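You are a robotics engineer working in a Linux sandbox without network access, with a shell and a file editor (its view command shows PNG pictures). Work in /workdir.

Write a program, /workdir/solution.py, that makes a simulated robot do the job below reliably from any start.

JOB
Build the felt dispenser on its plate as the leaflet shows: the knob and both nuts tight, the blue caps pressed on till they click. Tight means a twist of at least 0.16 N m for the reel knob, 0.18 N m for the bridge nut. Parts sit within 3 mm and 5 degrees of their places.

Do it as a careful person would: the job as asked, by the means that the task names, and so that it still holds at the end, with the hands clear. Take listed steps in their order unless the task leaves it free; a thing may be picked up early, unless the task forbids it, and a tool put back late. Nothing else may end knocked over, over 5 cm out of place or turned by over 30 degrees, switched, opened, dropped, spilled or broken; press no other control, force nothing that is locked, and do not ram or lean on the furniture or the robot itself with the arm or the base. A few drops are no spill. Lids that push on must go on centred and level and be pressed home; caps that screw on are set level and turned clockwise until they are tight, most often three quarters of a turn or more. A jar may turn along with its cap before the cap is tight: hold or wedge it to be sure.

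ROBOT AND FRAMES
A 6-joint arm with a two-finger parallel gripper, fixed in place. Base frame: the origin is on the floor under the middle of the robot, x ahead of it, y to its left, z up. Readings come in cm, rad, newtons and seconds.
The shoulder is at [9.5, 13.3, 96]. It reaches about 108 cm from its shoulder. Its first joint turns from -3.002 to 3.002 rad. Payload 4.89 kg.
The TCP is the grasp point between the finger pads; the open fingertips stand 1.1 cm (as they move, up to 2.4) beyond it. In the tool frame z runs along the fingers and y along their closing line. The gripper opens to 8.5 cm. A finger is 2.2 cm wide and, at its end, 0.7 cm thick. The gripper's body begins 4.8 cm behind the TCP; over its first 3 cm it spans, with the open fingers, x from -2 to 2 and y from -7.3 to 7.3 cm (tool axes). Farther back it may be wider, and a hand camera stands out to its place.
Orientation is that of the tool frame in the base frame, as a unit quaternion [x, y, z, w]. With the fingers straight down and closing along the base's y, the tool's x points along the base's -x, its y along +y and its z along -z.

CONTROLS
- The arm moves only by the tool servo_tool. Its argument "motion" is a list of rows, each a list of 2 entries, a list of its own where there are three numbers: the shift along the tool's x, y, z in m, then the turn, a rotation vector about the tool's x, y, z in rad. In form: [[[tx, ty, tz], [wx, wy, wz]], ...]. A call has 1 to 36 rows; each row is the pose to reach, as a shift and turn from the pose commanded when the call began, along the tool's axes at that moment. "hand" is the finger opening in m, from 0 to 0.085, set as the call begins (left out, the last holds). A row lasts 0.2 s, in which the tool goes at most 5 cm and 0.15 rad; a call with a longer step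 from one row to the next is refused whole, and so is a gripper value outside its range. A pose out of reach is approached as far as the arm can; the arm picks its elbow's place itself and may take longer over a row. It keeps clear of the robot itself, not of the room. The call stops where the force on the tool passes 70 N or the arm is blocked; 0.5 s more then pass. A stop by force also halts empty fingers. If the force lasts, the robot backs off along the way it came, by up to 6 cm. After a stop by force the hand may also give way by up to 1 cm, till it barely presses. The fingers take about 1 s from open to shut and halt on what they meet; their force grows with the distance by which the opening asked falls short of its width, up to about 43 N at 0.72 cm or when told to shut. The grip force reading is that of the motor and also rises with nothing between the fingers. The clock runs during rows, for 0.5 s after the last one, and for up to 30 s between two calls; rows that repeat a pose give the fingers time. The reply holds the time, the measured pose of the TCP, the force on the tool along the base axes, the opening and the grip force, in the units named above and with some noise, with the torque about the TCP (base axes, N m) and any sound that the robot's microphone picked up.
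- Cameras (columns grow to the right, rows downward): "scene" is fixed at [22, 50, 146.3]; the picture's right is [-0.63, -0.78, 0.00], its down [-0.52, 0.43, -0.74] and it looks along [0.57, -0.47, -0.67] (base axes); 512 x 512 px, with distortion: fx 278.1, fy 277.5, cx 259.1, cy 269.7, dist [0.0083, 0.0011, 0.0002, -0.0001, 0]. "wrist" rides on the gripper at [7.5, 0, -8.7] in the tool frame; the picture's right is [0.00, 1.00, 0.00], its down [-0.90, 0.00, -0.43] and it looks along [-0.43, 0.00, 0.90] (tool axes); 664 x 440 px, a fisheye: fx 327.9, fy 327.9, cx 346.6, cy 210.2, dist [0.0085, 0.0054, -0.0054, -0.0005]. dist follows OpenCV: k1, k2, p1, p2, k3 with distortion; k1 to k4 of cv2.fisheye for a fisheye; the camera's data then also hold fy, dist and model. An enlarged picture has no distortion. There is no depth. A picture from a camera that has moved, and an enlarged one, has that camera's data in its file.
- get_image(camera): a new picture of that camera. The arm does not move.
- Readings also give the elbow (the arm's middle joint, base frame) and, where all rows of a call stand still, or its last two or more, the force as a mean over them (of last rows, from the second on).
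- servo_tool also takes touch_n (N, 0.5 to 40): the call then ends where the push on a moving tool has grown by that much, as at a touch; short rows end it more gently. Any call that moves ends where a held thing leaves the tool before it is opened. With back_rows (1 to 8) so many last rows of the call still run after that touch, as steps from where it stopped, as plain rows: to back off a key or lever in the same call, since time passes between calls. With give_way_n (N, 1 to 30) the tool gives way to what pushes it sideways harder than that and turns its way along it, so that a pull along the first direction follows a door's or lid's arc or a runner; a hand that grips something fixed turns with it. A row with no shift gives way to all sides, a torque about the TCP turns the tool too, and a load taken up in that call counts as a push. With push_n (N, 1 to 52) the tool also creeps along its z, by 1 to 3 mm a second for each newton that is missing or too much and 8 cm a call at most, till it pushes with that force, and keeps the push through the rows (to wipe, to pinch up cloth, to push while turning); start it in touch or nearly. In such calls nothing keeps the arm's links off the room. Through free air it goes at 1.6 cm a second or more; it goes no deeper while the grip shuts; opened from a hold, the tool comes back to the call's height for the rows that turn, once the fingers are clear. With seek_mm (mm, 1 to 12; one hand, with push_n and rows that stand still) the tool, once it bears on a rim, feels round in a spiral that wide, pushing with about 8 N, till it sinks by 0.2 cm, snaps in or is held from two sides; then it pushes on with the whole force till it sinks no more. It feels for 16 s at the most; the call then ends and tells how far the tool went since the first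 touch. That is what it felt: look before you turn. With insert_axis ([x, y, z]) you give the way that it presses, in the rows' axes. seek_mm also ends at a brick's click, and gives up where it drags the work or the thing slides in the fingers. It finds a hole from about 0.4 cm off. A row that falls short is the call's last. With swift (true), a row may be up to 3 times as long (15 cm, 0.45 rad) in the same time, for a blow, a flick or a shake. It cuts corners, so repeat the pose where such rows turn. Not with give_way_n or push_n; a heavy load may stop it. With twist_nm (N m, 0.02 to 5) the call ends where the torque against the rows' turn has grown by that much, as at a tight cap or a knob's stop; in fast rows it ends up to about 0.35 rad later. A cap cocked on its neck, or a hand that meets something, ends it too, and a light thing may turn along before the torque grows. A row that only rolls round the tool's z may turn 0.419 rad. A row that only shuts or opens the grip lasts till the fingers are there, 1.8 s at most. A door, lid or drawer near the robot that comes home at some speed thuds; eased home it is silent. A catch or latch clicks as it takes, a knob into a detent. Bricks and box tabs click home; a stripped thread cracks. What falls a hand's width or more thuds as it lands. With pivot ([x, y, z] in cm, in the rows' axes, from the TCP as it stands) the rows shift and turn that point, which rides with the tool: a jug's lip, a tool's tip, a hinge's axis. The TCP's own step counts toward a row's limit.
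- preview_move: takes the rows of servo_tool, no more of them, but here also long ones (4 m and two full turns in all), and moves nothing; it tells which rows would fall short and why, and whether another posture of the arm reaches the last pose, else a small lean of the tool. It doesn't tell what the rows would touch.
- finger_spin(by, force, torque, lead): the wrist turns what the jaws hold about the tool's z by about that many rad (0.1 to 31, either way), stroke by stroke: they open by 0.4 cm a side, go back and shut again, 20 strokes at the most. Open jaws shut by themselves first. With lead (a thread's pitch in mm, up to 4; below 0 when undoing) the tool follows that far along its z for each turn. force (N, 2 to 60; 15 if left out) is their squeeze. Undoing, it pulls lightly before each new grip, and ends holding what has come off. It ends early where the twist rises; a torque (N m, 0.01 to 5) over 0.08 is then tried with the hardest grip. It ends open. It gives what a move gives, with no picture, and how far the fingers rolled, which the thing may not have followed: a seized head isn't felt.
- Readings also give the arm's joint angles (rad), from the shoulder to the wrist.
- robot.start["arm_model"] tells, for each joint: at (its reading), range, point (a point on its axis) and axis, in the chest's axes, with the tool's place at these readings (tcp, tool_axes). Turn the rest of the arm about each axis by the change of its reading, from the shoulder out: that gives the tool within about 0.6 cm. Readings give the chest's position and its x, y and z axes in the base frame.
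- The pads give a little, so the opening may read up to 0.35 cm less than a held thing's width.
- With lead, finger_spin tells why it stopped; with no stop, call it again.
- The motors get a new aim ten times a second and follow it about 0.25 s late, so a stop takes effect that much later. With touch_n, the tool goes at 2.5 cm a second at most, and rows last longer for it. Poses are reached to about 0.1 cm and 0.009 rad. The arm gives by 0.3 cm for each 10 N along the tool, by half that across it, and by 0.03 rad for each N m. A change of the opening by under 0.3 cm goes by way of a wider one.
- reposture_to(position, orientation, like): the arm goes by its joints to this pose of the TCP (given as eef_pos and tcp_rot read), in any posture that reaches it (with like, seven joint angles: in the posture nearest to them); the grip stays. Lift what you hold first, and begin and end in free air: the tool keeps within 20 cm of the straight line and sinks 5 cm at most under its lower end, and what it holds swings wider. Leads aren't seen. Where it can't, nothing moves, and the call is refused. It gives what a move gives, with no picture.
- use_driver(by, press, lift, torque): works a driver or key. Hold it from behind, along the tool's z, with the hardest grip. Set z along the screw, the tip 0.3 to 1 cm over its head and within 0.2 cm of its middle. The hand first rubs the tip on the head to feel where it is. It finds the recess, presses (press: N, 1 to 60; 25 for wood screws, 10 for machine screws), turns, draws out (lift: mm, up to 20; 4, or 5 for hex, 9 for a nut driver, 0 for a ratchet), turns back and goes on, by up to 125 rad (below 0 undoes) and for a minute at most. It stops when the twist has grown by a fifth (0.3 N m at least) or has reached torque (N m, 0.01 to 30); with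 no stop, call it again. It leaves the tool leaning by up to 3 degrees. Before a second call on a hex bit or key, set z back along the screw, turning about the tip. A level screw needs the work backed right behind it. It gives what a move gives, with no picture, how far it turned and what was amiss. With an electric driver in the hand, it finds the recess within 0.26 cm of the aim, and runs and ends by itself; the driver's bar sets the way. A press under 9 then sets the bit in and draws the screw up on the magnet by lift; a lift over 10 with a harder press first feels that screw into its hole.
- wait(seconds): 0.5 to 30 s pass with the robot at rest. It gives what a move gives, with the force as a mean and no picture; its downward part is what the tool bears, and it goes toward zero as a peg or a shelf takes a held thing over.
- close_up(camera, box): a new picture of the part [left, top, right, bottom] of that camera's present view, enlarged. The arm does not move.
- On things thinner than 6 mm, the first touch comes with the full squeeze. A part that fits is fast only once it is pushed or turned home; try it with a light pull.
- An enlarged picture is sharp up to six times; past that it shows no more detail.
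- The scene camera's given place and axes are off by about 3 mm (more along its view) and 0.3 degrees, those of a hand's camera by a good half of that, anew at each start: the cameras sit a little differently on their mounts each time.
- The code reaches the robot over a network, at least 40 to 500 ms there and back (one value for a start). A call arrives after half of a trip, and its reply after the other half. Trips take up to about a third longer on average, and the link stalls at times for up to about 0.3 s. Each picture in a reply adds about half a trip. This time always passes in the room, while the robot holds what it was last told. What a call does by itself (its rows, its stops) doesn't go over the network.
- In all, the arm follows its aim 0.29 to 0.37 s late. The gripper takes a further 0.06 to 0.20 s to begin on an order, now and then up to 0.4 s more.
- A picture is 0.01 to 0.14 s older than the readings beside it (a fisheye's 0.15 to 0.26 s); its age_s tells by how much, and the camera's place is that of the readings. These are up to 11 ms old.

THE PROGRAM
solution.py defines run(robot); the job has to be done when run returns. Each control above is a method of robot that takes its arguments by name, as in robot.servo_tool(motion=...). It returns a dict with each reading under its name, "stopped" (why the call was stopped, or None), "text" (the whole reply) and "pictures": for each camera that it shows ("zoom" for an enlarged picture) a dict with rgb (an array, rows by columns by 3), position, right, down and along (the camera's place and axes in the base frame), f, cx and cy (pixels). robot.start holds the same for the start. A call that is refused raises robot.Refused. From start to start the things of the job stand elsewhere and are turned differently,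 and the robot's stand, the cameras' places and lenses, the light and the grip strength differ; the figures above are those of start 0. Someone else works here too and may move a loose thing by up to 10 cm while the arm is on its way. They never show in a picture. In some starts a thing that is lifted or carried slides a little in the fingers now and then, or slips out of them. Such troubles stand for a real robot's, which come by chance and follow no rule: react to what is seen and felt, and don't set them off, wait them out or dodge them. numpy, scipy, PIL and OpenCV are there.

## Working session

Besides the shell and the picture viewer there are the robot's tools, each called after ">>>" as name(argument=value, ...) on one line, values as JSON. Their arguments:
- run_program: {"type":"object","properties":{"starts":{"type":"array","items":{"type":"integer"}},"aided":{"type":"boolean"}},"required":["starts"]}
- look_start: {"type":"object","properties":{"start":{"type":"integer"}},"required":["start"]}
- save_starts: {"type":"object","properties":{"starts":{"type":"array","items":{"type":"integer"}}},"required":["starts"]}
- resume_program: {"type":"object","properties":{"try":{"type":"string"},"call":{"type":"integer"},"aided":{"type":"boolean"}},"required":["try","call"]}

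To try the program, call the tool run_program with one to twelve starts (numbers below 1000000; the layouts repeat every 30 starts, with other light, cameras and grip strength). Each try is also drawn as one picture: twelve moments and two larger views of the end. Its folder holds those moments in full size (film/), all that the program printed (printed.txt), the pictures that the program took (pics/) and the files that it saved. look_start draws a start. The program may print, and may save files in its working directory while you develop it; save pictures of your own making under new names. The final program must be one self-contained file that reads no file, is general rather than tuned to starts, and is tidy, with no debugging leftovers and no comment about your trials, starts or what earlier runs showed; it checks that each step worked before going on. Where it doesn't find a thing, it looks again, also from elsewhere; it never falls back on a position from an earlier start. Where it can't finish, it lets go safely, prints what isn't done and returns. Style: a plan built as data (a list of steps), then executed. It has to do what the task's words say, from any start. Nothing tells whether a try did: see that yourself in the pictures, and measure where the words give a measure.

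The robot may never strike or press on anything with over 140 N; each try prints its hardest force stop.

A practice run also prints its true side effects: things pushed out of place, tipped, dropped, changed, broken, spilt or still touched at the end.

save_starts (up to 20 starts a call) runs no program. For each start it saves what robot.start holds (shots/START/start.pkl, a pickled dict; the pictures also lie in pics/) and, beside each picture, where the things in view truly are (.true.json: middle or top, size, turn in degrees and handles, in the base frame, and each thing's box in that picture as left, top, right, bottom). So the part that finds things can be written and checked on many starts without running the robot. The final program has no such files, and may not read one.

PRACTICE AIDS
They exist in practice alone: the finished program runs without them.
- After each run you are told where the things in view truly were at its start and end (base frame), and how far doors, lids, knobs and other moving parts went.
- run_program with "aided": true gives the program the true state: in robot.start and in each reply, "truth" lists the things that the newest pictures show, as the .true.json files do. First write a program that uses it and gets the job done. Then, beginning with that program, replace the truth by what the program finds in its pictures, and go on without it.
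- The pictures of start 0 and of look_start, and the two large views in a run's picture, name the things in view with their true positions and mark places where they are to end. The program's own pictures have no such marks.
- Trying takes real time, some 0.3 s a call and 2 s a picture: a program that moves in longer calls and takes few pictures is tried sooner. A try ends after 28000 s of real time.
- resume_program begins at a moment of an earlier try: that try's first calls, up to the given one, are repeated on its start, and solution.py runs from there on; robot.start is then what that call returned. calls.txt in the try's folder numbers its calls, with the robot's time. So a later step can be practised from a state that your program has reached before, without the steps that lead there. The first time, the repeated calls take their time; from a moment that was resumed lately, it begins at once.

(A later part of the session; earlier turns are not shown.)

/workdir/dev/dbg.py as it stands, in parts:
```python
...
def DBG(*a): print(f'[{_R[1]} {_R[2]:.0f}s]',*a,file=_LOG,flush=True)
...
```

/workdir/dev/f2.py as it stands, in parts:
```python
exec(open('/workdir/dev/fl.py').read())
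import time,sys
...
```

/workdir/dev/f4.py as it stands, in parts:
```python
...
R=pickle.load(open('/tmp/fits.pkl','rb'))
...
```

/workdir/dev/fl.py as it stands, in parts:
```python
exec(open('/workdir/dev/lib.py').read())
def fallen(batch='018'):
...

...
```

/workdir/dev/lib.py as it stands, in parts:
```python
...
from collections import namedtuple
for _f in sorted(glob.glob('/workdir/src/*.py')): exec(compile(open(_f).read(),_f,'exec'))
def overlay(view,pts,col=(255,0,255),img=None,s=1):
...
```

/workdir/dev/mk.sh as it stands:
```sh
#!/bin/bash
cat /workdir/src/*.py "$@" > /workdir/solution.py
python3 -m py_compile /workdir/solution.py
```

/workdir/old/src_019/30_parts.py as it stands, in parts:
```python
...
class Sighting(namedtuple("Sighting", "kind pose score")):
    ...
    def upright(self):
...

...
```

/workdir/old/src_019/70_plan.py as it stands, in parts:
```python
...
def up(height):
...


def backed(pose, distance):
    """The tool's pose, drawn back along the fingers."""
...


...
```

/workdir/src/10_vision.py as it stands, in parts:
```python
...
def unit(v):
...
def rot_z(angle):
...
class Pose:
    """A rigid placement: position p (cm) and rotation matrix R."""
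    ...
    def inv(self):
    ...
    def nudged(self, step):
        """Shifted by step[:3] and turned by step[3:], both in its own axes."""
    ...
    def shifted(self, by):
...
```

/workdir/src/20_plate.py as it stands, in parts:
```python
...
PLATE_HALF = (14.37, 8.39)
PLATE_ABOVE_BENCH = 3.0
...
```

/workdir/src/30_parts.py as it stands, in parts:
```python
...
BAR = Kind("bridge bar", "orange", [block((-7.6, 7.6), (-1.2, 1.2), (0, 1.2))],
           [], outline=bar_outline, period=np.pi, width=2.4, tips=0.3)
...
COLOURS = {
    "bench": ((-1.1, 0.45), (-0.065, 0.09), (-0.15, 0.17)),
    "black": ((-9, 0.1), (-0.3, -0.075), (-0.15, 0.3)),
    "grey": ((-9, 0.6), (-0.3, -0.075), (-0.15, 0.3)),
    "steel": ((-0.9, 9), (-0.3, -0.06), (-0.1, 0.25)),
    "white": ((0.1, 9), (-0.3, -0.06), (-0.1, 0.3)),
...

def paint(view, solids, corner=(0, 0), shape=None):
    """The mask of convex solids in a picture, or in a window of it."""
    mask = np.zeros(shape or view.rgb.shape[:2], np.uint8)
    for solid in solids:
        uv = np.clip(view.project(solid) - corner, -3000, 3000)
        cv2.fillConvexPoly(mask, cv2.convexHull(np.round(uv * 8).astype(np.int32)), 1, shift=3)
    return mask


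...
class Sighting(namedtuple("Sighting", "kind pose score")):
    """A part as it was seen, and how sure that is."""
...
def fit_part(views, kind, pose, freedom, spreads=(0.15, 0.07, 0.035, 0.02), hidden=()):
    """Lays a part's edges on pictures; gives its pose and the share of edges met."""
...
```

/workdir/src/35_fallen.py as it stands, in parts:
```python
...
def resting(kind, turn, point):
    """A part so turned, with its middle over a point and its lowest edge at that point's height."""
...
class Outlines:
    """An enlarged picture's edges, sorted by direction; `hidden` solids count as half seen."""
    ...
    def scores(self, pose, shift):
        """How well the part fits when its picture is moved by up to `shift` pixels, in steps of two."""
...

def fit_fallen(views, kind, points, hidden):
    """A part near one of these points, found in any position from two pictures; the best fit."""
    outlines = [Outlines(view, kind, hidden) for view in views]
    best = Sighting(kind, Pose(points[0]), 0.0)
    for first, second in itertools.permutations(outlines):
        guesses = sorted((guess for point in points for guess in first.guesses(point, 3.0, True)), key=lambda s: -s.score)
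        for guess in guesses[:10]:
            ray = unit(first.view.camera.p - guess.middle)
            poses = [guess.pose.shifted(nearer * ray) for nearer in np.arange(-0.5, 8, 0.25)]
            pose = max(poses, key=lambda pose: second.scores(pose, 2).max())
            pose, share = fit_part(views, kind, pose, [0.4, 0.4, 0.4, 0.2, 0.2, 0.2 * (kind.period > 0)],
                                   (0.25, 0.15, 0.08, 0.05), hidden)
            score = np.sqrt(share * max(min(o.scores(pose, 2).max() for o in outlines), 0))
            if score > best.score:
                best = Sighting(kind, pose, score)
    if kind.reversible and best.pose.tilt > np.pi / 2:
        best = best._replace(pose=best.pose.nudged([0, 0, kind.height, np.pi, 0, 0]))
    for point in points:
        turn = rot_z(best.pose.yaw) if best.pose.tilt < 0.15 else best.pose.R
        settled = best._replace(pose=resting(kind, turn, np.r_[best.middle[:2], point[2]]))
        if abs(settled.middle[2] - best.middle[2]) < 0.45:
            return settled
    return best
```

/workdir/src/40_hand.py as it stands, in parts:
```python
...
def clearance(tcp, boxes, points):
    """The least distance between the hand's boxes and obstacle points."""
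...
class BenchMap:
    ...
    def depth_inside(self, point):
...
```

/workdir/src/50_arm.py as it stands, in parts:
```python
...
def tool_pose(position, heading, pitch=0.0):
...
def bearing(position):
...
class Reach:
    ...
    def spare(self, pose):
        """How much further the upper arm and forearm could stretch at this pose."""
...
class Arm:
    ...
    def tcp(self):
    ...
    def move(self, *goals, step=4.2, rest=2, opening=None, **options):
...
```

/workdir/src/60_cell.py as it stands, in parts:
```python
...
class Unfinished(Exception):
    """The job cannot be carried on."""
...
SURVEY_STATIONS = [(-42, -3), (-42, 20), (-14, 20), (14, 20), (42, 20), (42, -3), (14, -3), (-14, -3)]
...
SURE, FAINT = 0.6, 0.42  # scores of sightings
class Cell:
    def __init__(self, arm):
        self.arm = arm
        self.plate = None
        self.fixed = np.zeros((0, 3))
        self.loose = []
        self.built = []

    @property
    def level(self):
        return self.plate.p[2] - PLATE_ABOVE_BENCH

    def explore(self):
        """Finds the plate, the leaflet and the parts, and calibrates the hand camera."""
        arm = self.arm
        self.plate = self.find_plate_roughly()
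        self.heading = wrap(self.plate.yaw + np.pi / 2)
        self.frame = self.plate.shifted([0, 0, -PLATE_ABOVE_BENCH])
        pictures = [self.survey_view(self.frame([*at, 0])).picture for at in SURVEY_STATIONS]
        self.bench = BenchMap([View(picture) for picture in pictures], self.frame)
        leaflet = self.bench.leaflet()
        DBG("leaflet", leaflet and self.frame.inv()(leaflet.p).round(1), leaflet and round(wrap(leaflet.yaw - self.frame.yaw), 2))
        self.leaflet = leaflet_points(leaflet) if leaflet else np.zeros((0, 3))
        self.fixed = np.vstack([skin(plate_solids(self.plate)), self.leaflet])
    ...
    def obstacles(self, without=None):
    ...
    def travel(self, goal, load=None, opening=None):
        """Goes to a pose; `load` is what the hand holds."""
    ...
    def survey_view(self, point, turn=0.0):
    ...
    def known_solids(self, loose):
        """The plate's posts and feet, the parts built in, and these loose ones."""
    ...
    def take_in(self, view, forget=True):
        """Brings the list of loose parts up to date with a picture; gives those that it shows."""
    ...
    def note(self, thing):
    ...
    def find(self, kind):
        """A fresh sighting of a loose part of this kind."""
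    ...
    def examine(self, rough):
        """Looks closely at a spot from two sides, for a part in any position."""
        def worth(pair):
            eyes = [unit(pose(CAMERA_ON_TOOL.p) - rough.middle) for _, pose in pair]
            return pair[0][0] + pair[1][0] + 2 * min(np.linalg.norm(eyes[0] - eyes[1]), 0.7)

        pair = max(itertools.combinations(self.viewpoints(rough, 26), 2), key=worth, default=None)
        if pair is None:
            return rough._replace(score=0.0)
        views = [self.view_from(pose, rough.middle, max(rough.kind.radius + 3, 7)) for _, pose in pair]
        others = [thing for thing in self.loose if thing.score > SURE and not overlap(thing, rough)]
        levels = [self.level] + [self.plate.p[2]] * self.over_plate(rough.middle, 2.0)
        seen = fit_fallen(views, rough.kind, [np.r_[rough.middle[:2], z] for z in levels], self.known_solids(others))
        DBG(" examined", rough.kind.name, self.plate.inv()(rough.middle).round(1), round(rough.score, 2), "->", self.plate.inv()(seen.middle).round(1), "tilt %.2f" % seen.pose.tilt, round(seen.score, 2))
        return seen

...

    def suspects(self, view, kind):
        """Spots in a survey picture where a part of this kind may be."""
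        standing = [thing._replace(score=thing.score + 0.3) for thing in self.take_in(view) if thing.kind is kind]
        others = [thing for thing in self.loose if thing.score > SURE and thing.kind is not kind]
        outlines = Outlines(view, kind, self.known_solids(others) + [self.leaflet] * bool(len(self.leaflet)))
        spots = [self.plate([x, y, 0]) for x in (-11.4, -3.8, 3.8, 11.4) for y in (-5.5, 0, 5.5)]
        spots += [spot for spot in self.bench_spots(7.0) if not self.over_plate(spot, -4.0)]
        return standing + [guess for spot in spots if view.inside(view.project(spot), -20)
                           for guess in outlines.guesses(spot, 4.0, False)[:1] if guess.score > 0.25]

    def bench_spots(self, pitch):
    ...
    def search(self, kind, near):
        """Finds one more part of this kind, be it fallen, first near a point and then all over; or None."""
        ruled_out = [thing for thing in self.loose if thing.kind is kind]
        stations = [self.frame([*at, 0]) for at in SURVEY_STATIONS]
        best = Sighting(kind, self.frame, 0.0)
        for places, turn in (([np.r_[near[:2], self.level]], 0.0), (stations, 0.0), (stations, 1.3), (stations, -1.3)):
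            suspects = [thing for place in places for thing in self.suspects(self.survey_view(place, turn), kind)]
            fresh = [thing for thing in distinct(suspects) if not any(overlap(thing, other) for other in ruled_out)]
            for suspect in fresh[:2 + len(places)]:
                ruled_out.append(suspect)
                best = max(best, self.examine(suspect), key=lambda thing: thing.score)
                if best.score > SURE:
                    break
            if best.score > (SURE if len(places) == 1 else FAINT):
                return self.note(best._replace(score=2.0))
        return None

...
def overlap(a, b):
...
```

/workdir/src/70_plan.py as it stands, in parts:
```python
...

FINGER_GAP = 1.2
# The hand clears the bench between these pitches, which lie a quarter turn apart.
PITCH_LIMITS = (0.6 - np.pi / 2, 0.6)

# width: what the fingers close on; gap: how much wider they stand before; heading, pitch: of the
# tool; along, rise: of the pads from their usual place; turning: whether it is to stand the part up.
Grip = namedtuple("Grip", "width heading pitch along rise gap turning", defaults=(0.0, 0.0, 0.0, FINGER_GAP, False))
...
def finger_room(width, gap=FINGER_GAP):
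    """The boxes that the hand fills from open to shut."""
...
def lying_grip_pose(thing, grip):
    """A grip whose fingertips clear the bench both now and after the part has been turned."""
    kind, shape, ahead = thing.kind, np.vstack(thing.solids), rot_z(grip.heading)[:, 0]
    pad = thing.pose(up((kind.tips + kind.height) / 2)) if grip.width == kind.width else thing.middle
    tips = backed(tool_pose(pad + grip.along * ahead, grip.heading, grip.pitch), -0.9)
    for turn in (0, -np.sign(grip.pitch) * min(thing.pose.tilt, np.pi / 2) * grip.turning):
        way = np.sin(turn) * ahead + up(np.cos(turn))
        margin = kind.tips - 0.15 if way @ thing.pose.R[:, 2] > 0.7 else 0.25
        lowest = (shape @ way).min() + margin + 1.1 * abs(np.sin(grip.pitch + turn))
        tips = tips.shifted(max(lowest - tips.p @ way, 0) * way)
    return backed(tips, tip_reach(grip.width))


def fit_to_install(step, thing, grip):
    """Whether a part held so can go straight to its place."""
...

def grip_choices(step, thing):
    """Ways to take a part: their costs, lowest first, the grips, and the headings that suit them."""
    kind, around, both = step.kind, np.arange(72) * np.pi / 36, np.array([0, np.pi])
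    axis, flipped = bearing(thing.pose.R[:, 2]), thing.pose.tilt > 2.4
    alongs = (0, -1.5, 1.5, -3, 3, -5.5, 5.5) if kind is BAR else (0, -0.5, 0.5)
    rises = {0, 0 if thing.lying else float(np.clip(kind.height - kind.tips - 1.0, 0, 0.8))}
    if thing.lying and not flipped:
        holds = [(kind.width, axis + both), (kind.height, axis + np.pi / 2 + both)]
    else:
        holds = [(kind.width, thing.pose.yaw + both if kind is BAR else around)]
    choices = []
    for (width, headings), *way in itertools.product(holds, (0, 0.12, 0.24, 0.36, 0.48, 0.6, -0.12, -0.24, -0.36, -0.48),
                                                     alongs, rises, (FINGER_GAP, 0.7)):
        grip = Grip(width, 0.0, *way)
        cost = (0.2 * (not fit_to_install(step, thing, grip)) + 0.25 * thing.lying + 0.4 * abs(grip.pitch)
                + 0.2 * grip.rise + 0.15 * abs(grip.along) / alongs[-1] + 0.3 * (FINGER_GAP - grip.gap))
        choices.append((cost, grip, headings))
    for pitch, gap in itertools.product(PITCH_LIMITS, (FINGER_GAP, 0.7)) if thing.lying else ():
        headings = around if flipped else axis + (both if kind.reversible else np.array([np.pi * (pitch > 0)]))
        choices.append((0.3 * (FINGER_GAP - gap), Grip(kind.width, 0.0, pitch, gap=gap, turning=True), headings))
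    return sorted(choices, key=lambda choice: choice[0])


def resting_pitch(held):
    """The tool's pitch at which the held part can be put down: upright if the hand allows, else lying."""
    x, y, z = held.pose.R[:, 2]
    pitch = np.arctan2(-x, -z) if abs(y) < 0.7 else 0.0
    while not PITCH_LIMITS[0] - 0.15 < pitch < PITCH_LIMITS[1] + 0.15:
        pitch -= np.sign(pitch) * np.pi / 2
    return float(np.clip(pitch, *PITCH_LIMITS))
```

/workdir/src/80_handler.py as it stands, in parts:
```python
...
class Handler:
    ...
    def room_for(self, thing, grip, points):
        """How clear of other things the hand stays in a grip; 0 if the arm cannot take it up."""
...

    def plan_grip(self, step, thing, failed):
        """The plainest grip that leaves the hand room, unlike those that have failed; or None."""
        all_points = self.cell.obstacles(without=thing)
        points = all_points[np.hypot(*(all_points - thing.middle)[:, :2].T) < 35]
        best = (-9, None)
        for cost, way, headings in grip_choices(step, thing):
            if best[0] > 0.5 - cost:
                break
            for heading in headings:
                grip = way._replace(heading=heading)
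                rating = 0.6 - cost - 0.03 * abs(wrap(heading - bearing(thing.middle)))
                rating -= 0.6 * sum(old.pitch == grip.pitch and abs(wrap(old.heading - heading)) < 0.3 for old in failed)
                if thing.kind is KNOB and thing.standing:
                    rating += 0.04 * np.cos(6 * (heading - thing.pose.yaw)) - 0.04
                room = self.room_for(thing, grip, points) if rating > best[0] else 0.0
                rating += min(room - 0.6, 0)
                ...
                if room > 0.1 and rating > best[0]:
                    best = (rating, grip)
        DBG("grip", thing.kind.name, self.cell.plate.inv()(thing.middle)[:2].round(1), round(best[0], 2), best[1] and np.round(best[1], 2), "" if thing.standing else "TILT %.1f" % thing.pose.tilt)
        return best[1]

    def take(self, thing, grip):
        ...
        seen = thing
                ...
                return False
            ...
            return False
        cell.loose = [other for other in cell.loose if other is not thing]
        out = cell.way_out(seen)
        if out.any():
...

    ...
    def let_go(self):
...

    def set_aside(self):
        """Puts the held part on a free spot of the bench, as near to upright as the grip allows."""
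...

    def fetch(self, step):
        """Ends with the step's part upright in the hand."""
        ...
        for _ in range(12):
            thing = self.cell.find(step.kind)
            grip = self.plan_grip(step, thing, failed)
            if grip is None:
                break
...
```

```bash
cd /workdir && mkdir -p old/src_020 && cp src/*.py old/src_020/ && python3 - <<'EOF'
import re
def sub(f,a,b):
    s=open(f).read(); assert s.count(a)==1,(f,a,s.count(a)); open(f,'w').write(s.replace(a,b))

# --- parts: reversed, alike
sub('src/30_parts.py','''    @property
    def solids(self):
        return [self.pose(solid) for solid in self.kind.solids]
''','''    @property
    def solids(self):
        return [self.pose(solid) for solid in self.kind.solids]

    @property
    def end_for_end(self):
        return self._replace(pose=self.pose.nudged([0, 0, self.kind.height, np.pi, 0, 0]))
''')
sub('src/30_parts.py','''def paint(view, solids''','''def alike(one, other):
    """Whether two sorts of part can be mistaken for each other by their colours."""
    return all(a[0] <= b[1] and b[0] <= a[1] for a, b in zip(COLOURS[one.colour], COLOURS[other.colour]))


def paint(view, solids''')

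# --- fallen: plausibility
s=open('src/35_fallen.py').read()
i=s.index('def fit_fallen')
s=s[:i]+'''def ground_gap(thing, plate):
    """How high a part is over the plate or the bench, where it is nearest to them."""
    shape = plate.inv()(np.vstack(thing.solids))
    over_plate = (abs(shape[:, :2]) < np.array(PLATE_HALF) - 0.4).all(1) & (shape[:, 2] > -1.0)
    return (shape[:, 2] + PLATE_ABOVE_BENCH * ~over_plate).min()


def fit_fallen(views, kind, points, hidden, plate):
    """A part near one of these points, found in any position from two pictures; the best fit."""
    outlines = [Outlines(view, kind, hidden) for view in views]
    best = Sighting(kind, Pose(points[0]), 0.0)
    for first, second in itertools.permutations(outlines):
        guesses = [guess for point in points for guess in first.guesses(point, 3.0, True)]
        for guess in sorted(guesses, key=lambda s: -s.score)[:10]:
            ray = unit(first.view.camera.p - guess.middle)
            poses = [guess.pose.shifted(nearer * ray) for nearer in np.arange(-0.5, 8, 0.25)]
            pose = max(poses, key=lambda pose: second.scores(pose, 2).max())
            pose, share = fit_part(views, kind, pose, [0.4, 0.4, 0.4, 0.2, 0.2, 0.2 * (kind.period > 0)],
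                                   (0.25, 0.15, 0.08, 0.05), hidden)
            fit = Sighting(kind, pose, np.sqrt(share * max(min(o.scores(pose, 2).max() for o in outlines), 0)))
            if fit.score > best.score and ground_gap(fit, plate) > -0.45:
                best = fit
    if kind.reversible and best.pose.tilt > np.pi / 2:
        best = best.end_for_end
    turn = rot_z(best.pose.yaw) if best.pose.tilt < 0.15 else best.pose.R
    settled = best._replace(pose=Pose(best.middle - turn @ up(kind.height / 2), turn))
    gap = ground_gap(settled, plate)
    return settled._replace(pose=settled.pose.shifted(up(-gap))) if gap < 0.45 else best
'''
open('src/35_fallen.py','w').write(s)

# --- cell: hide less
sub('src/60_cell.py','''        others = [thing for thing in self.loose if thing.score > SURE and not overlap(thing, rough)]
        levels = [self.level] + [self.plate.p[2]] * self.over_plate(rough.middle, 2.0)
        seen = fit_fallen(views, rough.kind, [np.r_[rough.middle[:2], z] for z in levels], self.known_solids(others))
''','''        hidden = self.known_solids([thing for thing in self.lookalikes(rough.kind) if not overlap(thing, rough)])
        levels = [self.level] + [self.plate.p[2]] * self.over_plate(rough.middle, 2.0)
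        seen = fit_fallen(views, rough.kind, [np.r_[rough.middle[:2], z] for z in levels], hidden, self.plate)
''')
sub('src/60_cell.py','''    def suspects(self, view, kind):
        """Spots in a survey picture where a part of this kind may be."""
        standing = [thing._replace(score=thing.score + 0.3) for thing in self.take_in(view) if thing.kind is kind]
        others = [thing for thing in self.loose if thing.score > SURE and thing.kind is not kind]
        outlines = Outlines(view, kind, self.known_solids(others) + [self.leaflet] * bool(len(self.leaflet)))
''','''    def lookalikes(self, kind):
        return [thing for thing in self.loose if thing.score > SURE and alike(thing.kind, kind)]

    def suspects(self, view, kind, others):
        """Spots in a survey picture, apart from these other parts, where a part of this kind may be."""
        standing = [thing._replace(score=thing.score + 0.3) for thing in self.take_in(view) if thing.kind is kind]
        outlines = Outlines(view, kind, self.known_solids(others) + [self.leaflet] * bool(len(self.leaflet)))
''')
sub('src/60_cell.py','''        stations = [self.frame([*at, 0]) for at in SURVEY_STATIONS]
        best = Sighting(kind, self.frame, 0.0)
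''','''        others = self.lookalikes(kind)
        stations = [self.frame([*at, 0]) for at in SURVEY_STATIONS]
        best = Sighting(kind, self.frame, 0.0)
''')
sub('src/60_cell.py','''            suspects = [thing for place in places for thing in self.suspects(self.survey_view(place, turn), kind)]
''','''            suspects = [thing for place in places
                        for thing in self.suspects(self.survey_view(place, turn), kind, others)]
''')

# --- grips
sub('src/70_plan.py','''    kind, shape, ahead = thing.kind, np.vstack(thing.solids), rot_z(grip.heading)[:, 0]
    pad = thing.pose(up((kind.tips + kind.height) / 2)) if grip.width == kind.width else thing.middle
    tips = backed(tool_pose(pad + grip.along * ahead, grip.heading, grip.pitch), -0.9)
''','''    kind, shape, (ahead, aside, _) = thing.kind, np.vstack(thing.solids), rot_z(grip.heading).T
    pad = thing.pose(up((kind.tips + kind.height) / 2 if grip.turning else kind.tips + 1.2))
    pad += grip.along * ahead - ((pad - thing.middle) @ aside) * aside
    tips = backed(tool_pose(pad, grip.heading, grip.pitch), -0.9)
''')
s=open('src/70_plan.py').read()
i=s.index('def grip_choices'); j=s.index('def resting_pitch')
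s=s[:i]+'''def plain_grips(step, thing):
    """Ways to take a part as it is: their costs, the grips, and the headings that suit them."""
    kind, both = thing.kind, np.array([0, np.pi])
    alongs = (0, -1.5, 1.5, -3, 3, -5.5, 5.5) if kind is BAR else (0, -0.5, 0.5)
    rises = {0, 0 if thing.lying else float(np.clip(kind.height - kind.tips - 1.0, 0, 0.8))}
    if thing.lying and not thing.upside_down:
        axis = bearing(thing.pose.R[:, 2])
        holds = [(kind.width, axis + both), (kind.height, axis + np.pi / 2 + both)]
    else:
        holds = [(kind.width, thing.pose.yaw + both if kind is BAR else ALL_ROUND)]
    for (width, headings), *way in itertools.product(holds, PITCHES, alongs, rises, GAPS):
        grip = Grip(width, 0.0, *way)
        cost = (0.2 * (not fit_to_install(step, thing, grip)) + 0.25 * thing.lying + 0.4 * abs(grip.pitch)
                + 0.2 * grip.rise + 0.15 * abs(grip.along) / alongs[-1] + 0.3 * (FINGER_GAP - grip.gap))
        yield cost, grip, headings


def turning_grips(thing):
    """The same for grips that give a lying part a quarter turn toward upright."""
    for pitch, gap in itertools.product(PITCH_LIMITS, GAPS) if thing.lying else ():
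        headings = ALL_ROUND if thing.upside_down else [bearing(thing.pose.R[:, 2]) + np.pi * (pitch > 0)]
        yield 0.3 * (FINGER_GAP - gap), Grip(thing.kind.width, 0.0, pitch, gap=gap, turning=True), headings


def grip_choices(step, thing):
    """All ways to take a part, the cheapest first, each with the part as that grip reads it."""
    choices = [(*way, thing) for way in itertools.chain(turning_grips(thing), plain_grips(step, thing))]
    if thing.lying and thing.kind.reversible:
        choices += [(*way, thing.end_for_end) for way in turning_grips(thing.end_for_end)]
    return sorted(choices, key=lambda choice: choice[0])


'''+s[j:]
s=s.replace('''FINGER_GAP = 1.2
''','''FINGER_GAP = 1.2
GAPS = (FINGER_GAP, 0.7)
ALL_ROUND = np.arange(72) * np.pi / 36
PITCHES = (0, 0.12, 0.24, 0.36, 0.48, 0.6, -0.12, -0.24, -0.36, -0.48)
''')
open('src/70_plan.py','w').write(s)
sub('src/30_parts.py','''    @property
    def middle(self):''','''    @property
    def upside_down(self):
        return self.pose.tilt > 2.4

    @property
    def middle(self):''')

# --- handler
sub('src/80_handler.py','''    def plan_grip(self, step, thing, failed):
        """The plainest grip that leaves the hand room, unlike those that have failed; or None."""
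        all_points = self.cell.obstacles(without=thing)
        points = all_points[np.hypot(*(all_points - thing.middle)[:, :2].T) < 35]
        best = (-9, None)
        for cost, way, headings in grip_choices(step, thing):
''','''    def plan_grip(self, step, seen, failed):
        """The part and the plainest grip on it that leaves the hand room and has not failed, or None."""
        all_points = self.cell.obstacles(without=seen)
        points = all_points[np.hypot(*(all_points - seen.middle)[:, :2].T) < 35]
        best = (-9, seen, None)
        for cost, way, headings, thing in grip_choices(step, seen):
''')
sub('src/80_handler.py','''                    best = (rating, grip)
        DBG("grip", thing.kind.name, self.cell.plate.inv()(thing.middle)[:2].round(1), round(best[0], 2), best[1] and np.round(best[1], 2), "" if thing.standing else "TILT %.1f" % thing.pose.tilt)
        return best[1]
''','''                    best = (rating, thing, grip)
        DBG("grip", seen.kind.name, self.cell.plate.inv()(seen.middle)[:2].round(1), round(best[0], 2), best[2] and np.round(best[2], 2), "" if seen.standing else "TILT %.1f" % seen.pose.tilt)
        return best[1:]
''')
sub('src/80_handler.py','''        cell.loose = [other for other in cell.loose if other is not thing]
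''','''        cell.loose = [other for other in cell.loose if other.kind is not kind or not overlap(other, thing)]
''')
sub('src/80_handler.py','''            thing = self.cell.find(step.kind)
            grip = self.plan_grip(step, thing, failed)
''','''            thing, grip = self.plan_grip(step, self.cell.find(step.kind), failed)
''')
s=open('src/80_handler.py').read()
i=s.index('    def set_aside'); j=s.index('    def fetch')
s=s[:i]+'''    def free_place(self):
        """The held part as it could rest on the bench: as upright as the grip allows, and easy to take again."""
        arm, cell, held = self.arm, self.cell, self.held
        points, spots = cell.obstacles(), cell.bench_spots(2.0)
        away = np.hypot(*(spots - arm.reach.base)[:, :2].T)
        spots = spots[(away > 42) & (away < 84)]
        room = np.minimum(cKDTree(points[:, :2]).query(spots[:, :2])[0],
                          [cell.bench.depth_inside(spot) - 4 for spot in spots])
        rating = np.minimum(room - held.kind.radius, 5) - 0.05 * np.linalg.norm(spots - arm.tcp.p, axis=1)
        for spot, turn in itertools.product(spots[np.argsort(-rating)], (0, 1.2, -1.2)):
            tool = tool_pose([0, 0, 0], bearing(spot) + turn, resting_pitch(held))
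            part = Sighting(held.kind, resting(held.kind, tool.R @ held.pose.R, spot), 2.0)
            goal = part.pose * held.pose.inv()
            next_grips = (way._replace(heading=heading) for _, way, headings in turning_grips(part)
                          for heading in headings)
            if (arm.reach.spare(goal.shifted(up(4))) > 0 and clearance(goal, finger_room(held.width), points) > 1.0
                    and (not part.lying or any(self.room_for(part, grip, points) > 0.6 for grip in next_grips))):
                return part
        raise Unfinished(f"there is no room to put the {held.kind.name} down")

    def set_aside(self):
        part = self.free_place()
        goal = part.pose * self.held.pose.inv()
        DBG(" aside", self.cell.plate.inv()(part.middle).round(1), round(resting_pitch(self.held), 2), "tilt %.2f" % part.pose.tilt)
        self.cell.travel(goal.shifted(up(1.5)), self.held)
        self.arm.move(goal.shifted(up(-1.0)), step=0.3, rest=0, touch_n=4)
        DBG(" laid", (self.arm.tcp.p - goal.p).round(2))
        self.let_go()
        self.cell.note(part)

'''+s[j:]
open('src/80_handler.py','w').write(s)
EOF
sed -i 's/hidden)$/hidden,cell.plate)/' dev/f2.py dev/f4.py && grep -n "fit_fallen" dev/*.py && dev/mk.sh dev/dbg.py && time python3 dev/f2.py
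```

```text
dev/f2.py:9:    s=fit_fallen(V[2:],kind,pts,hidden,cell.plate)
dev/f4.py:8:        s=fit_fallen(V[2:],f['kind'],[np.r_[c[:2],z] for z in (cell.level,cell.level+3)],hidden,cell.plate)
1 pawl z4.5 0 | [ 0.  -0.1 -0.1] 0 0.51 1.4s 
9 bridge ba z4.3 90 | [ 0.1  0.7 -0.4] 11 0.22 1.3s BAD
12 axle cap z9.0 0 | [ 0.  -0.  -0.1] 1 0.4 1.2s 
14 ratchet w z1.1 180 | [-0.  -0.1  0.4] 13 0.57 1.0s BAD
19 bridge nu z1.4 90 | [-0.8  2.1 -0.1] 96 0.54 1.3s BAD
22 ratchet w z1.1 180 | [ 0.1  0.  -0.1] 0 0.84 1.0s BAD
24 felt reel z2.7 35 | [ 0.1 -0.  -0.1] 35 0.45 0.9s 
26 reel knob z1.9 95 | [-0.1 -0.8 -0.2] 18 0.36 1.1s BAD
36 felt reel z2.6 34 | [-1.3  1.4  4.1] 90 0.16 0.9s BAD
40 spacer z8.6 1 | [ 0.7 -0.8 -0.5] 24 0.39 1.0s BAD
43 bridge nu z13.4 9 | [ 0.1 -0.1  0.2] 49 0.39 1.2s BAD
45 guide rol z4.6 90 | [ 0.1 -0.1  0. ] 88 0.33 0.9s 
47 axle cap z9.2 36 | [ 1.2 -1.6 -1.9] 93 0.09 1.1s BAD
48 reel flan z11.8 36 | [  0.7  -0.5 -10.1] 0 0.0 0.3s BAD
49 felt reel z5.9 90 | [-0. -0.  0.] 90 0.42 0.9s 
51 reel knob z12.4 0 | [-2.2 -3.  -2.5] 28 0.08 0.6s BAD
54 spacer z5.5 0 | [-0.8  0.7  0.1] 27 0.35 1.0s BAD
56 bridge nu z1.3 90 | [-2.7 -2.  -0.3] 0 0.75 1.2s BAD
real	1m23.435s
user	1m20.952s
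sys	0m2.308s
```

```bash
cd /workdir && sed "s#/workdir/src/#/workdir/old/src_020/#" dev/lib.py > /tmp/lib_old.py && sed "s#/workdir/dev/lib.py#/tmp/lib_old.py#" dev/fl.py > /tmp/fl_old.py && sed "s#/workdir/dev/fl.py#/tmp/fl_old.py#; s/hidden,cell.plate/hidden/" dev/f2.py > /tmp/f2_old.py && python3 /tmp/f2_old.py 19 26 36 40 54 56; python3 dev/f2.py 19 26 36 40 54 56
```

```text
19 bridge nu z1.4 90 | [-0.7  2.1 -0.7] 93 0.61 1.4s BAD
26 reel knob z1.9 95 | [-0.1 -0.8 -0.2] 18 0.36 1.2s BAD
36 felt reel z2.6 34 | [-1.8  0.6 -0.6] 85 0.36 0.9s BAD
40 spacer z8.6 1 | [ 1.5  0.4 -5.1] 79 0.41 1.0s BAD
54 spacer z5.5 0 | [-0.8  0.7  0.1] 27 0.35 1.0s BAD
56 bridge nu z1.3 90 | [-2.7 -2.  -0.3] 0 0.75 1.2s BAD
19 bridge nu z1.4 90 | [-0.8  2.1 -0.1] 96 0.54 1.3s BAD
26 reel knob z1.9 95 | [-0.1 -0.8 -0.2] 18 0.36 1.1s BAD
36 felt reel z2.6 34 | [-1.3  1.4  4.1] 90 0.16 0.9s BAD
40 spacer z8.6 1 | [ 0.7 -0.8 -0.5] 24 0.39 1.0s BAD
54 spacer z5.5 0 | [-0.8  0.7  0.1] 27 0.35 1.0s BAD
56 bridge nu z1.3 90 | [-2.7 -2.  -0.3] 0 0.75 1.3s BAD
```

```bash
cd /workdir && dev/mk.sh dev/dbg.py && cat dev/h1.py && python3 dev/h1.py
```

```text
exec(open('/workdir/dev/lib.py').read())
import time
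for call in (31,120,230,400):
    b=snap('019_start28',call); cell=b.cell
    t=min((s for s in cell.loose if s.kind is CAP),key=lambda s:np.linalg.norm(s.pose.p[:2]-[73.1,-1.5]))
    t0=time.time(); print(len(cell.built),cell.plate.inv()(t.pose.p).round(2)); b.plan_grip(PLAN[-1],t,[]); print(round(time.time()-t0,1))
0 [ 6.52  9.17 -3.  ]
grip axle cap [6.5 9.2] -0.26 [ 1.8   0.   -0.24  0.5   0.    1.2   0.  ] 
2.9
5 [ 6.52  9.17 -3.  ]
grip axle cap [6.5 9.2] -0.26 [ 1.8   0.   -0.24  0.5   0.    1.2   0.  ] 
3.0
12 [ 6.47  9.13 -3.  ]
grip axle cap [6.5 9.1] -0.3 [ 1.8   0.   -0.24  0.5   0.    1.2   0.  ] 
3.4
16 [ 6.47  9.13 -3.  ]
grip axle cap [6.5 9.1] -0.3 [ 1.8   0.   -0.24  0.5   0.    1.2   0.  ] 
3.4
```

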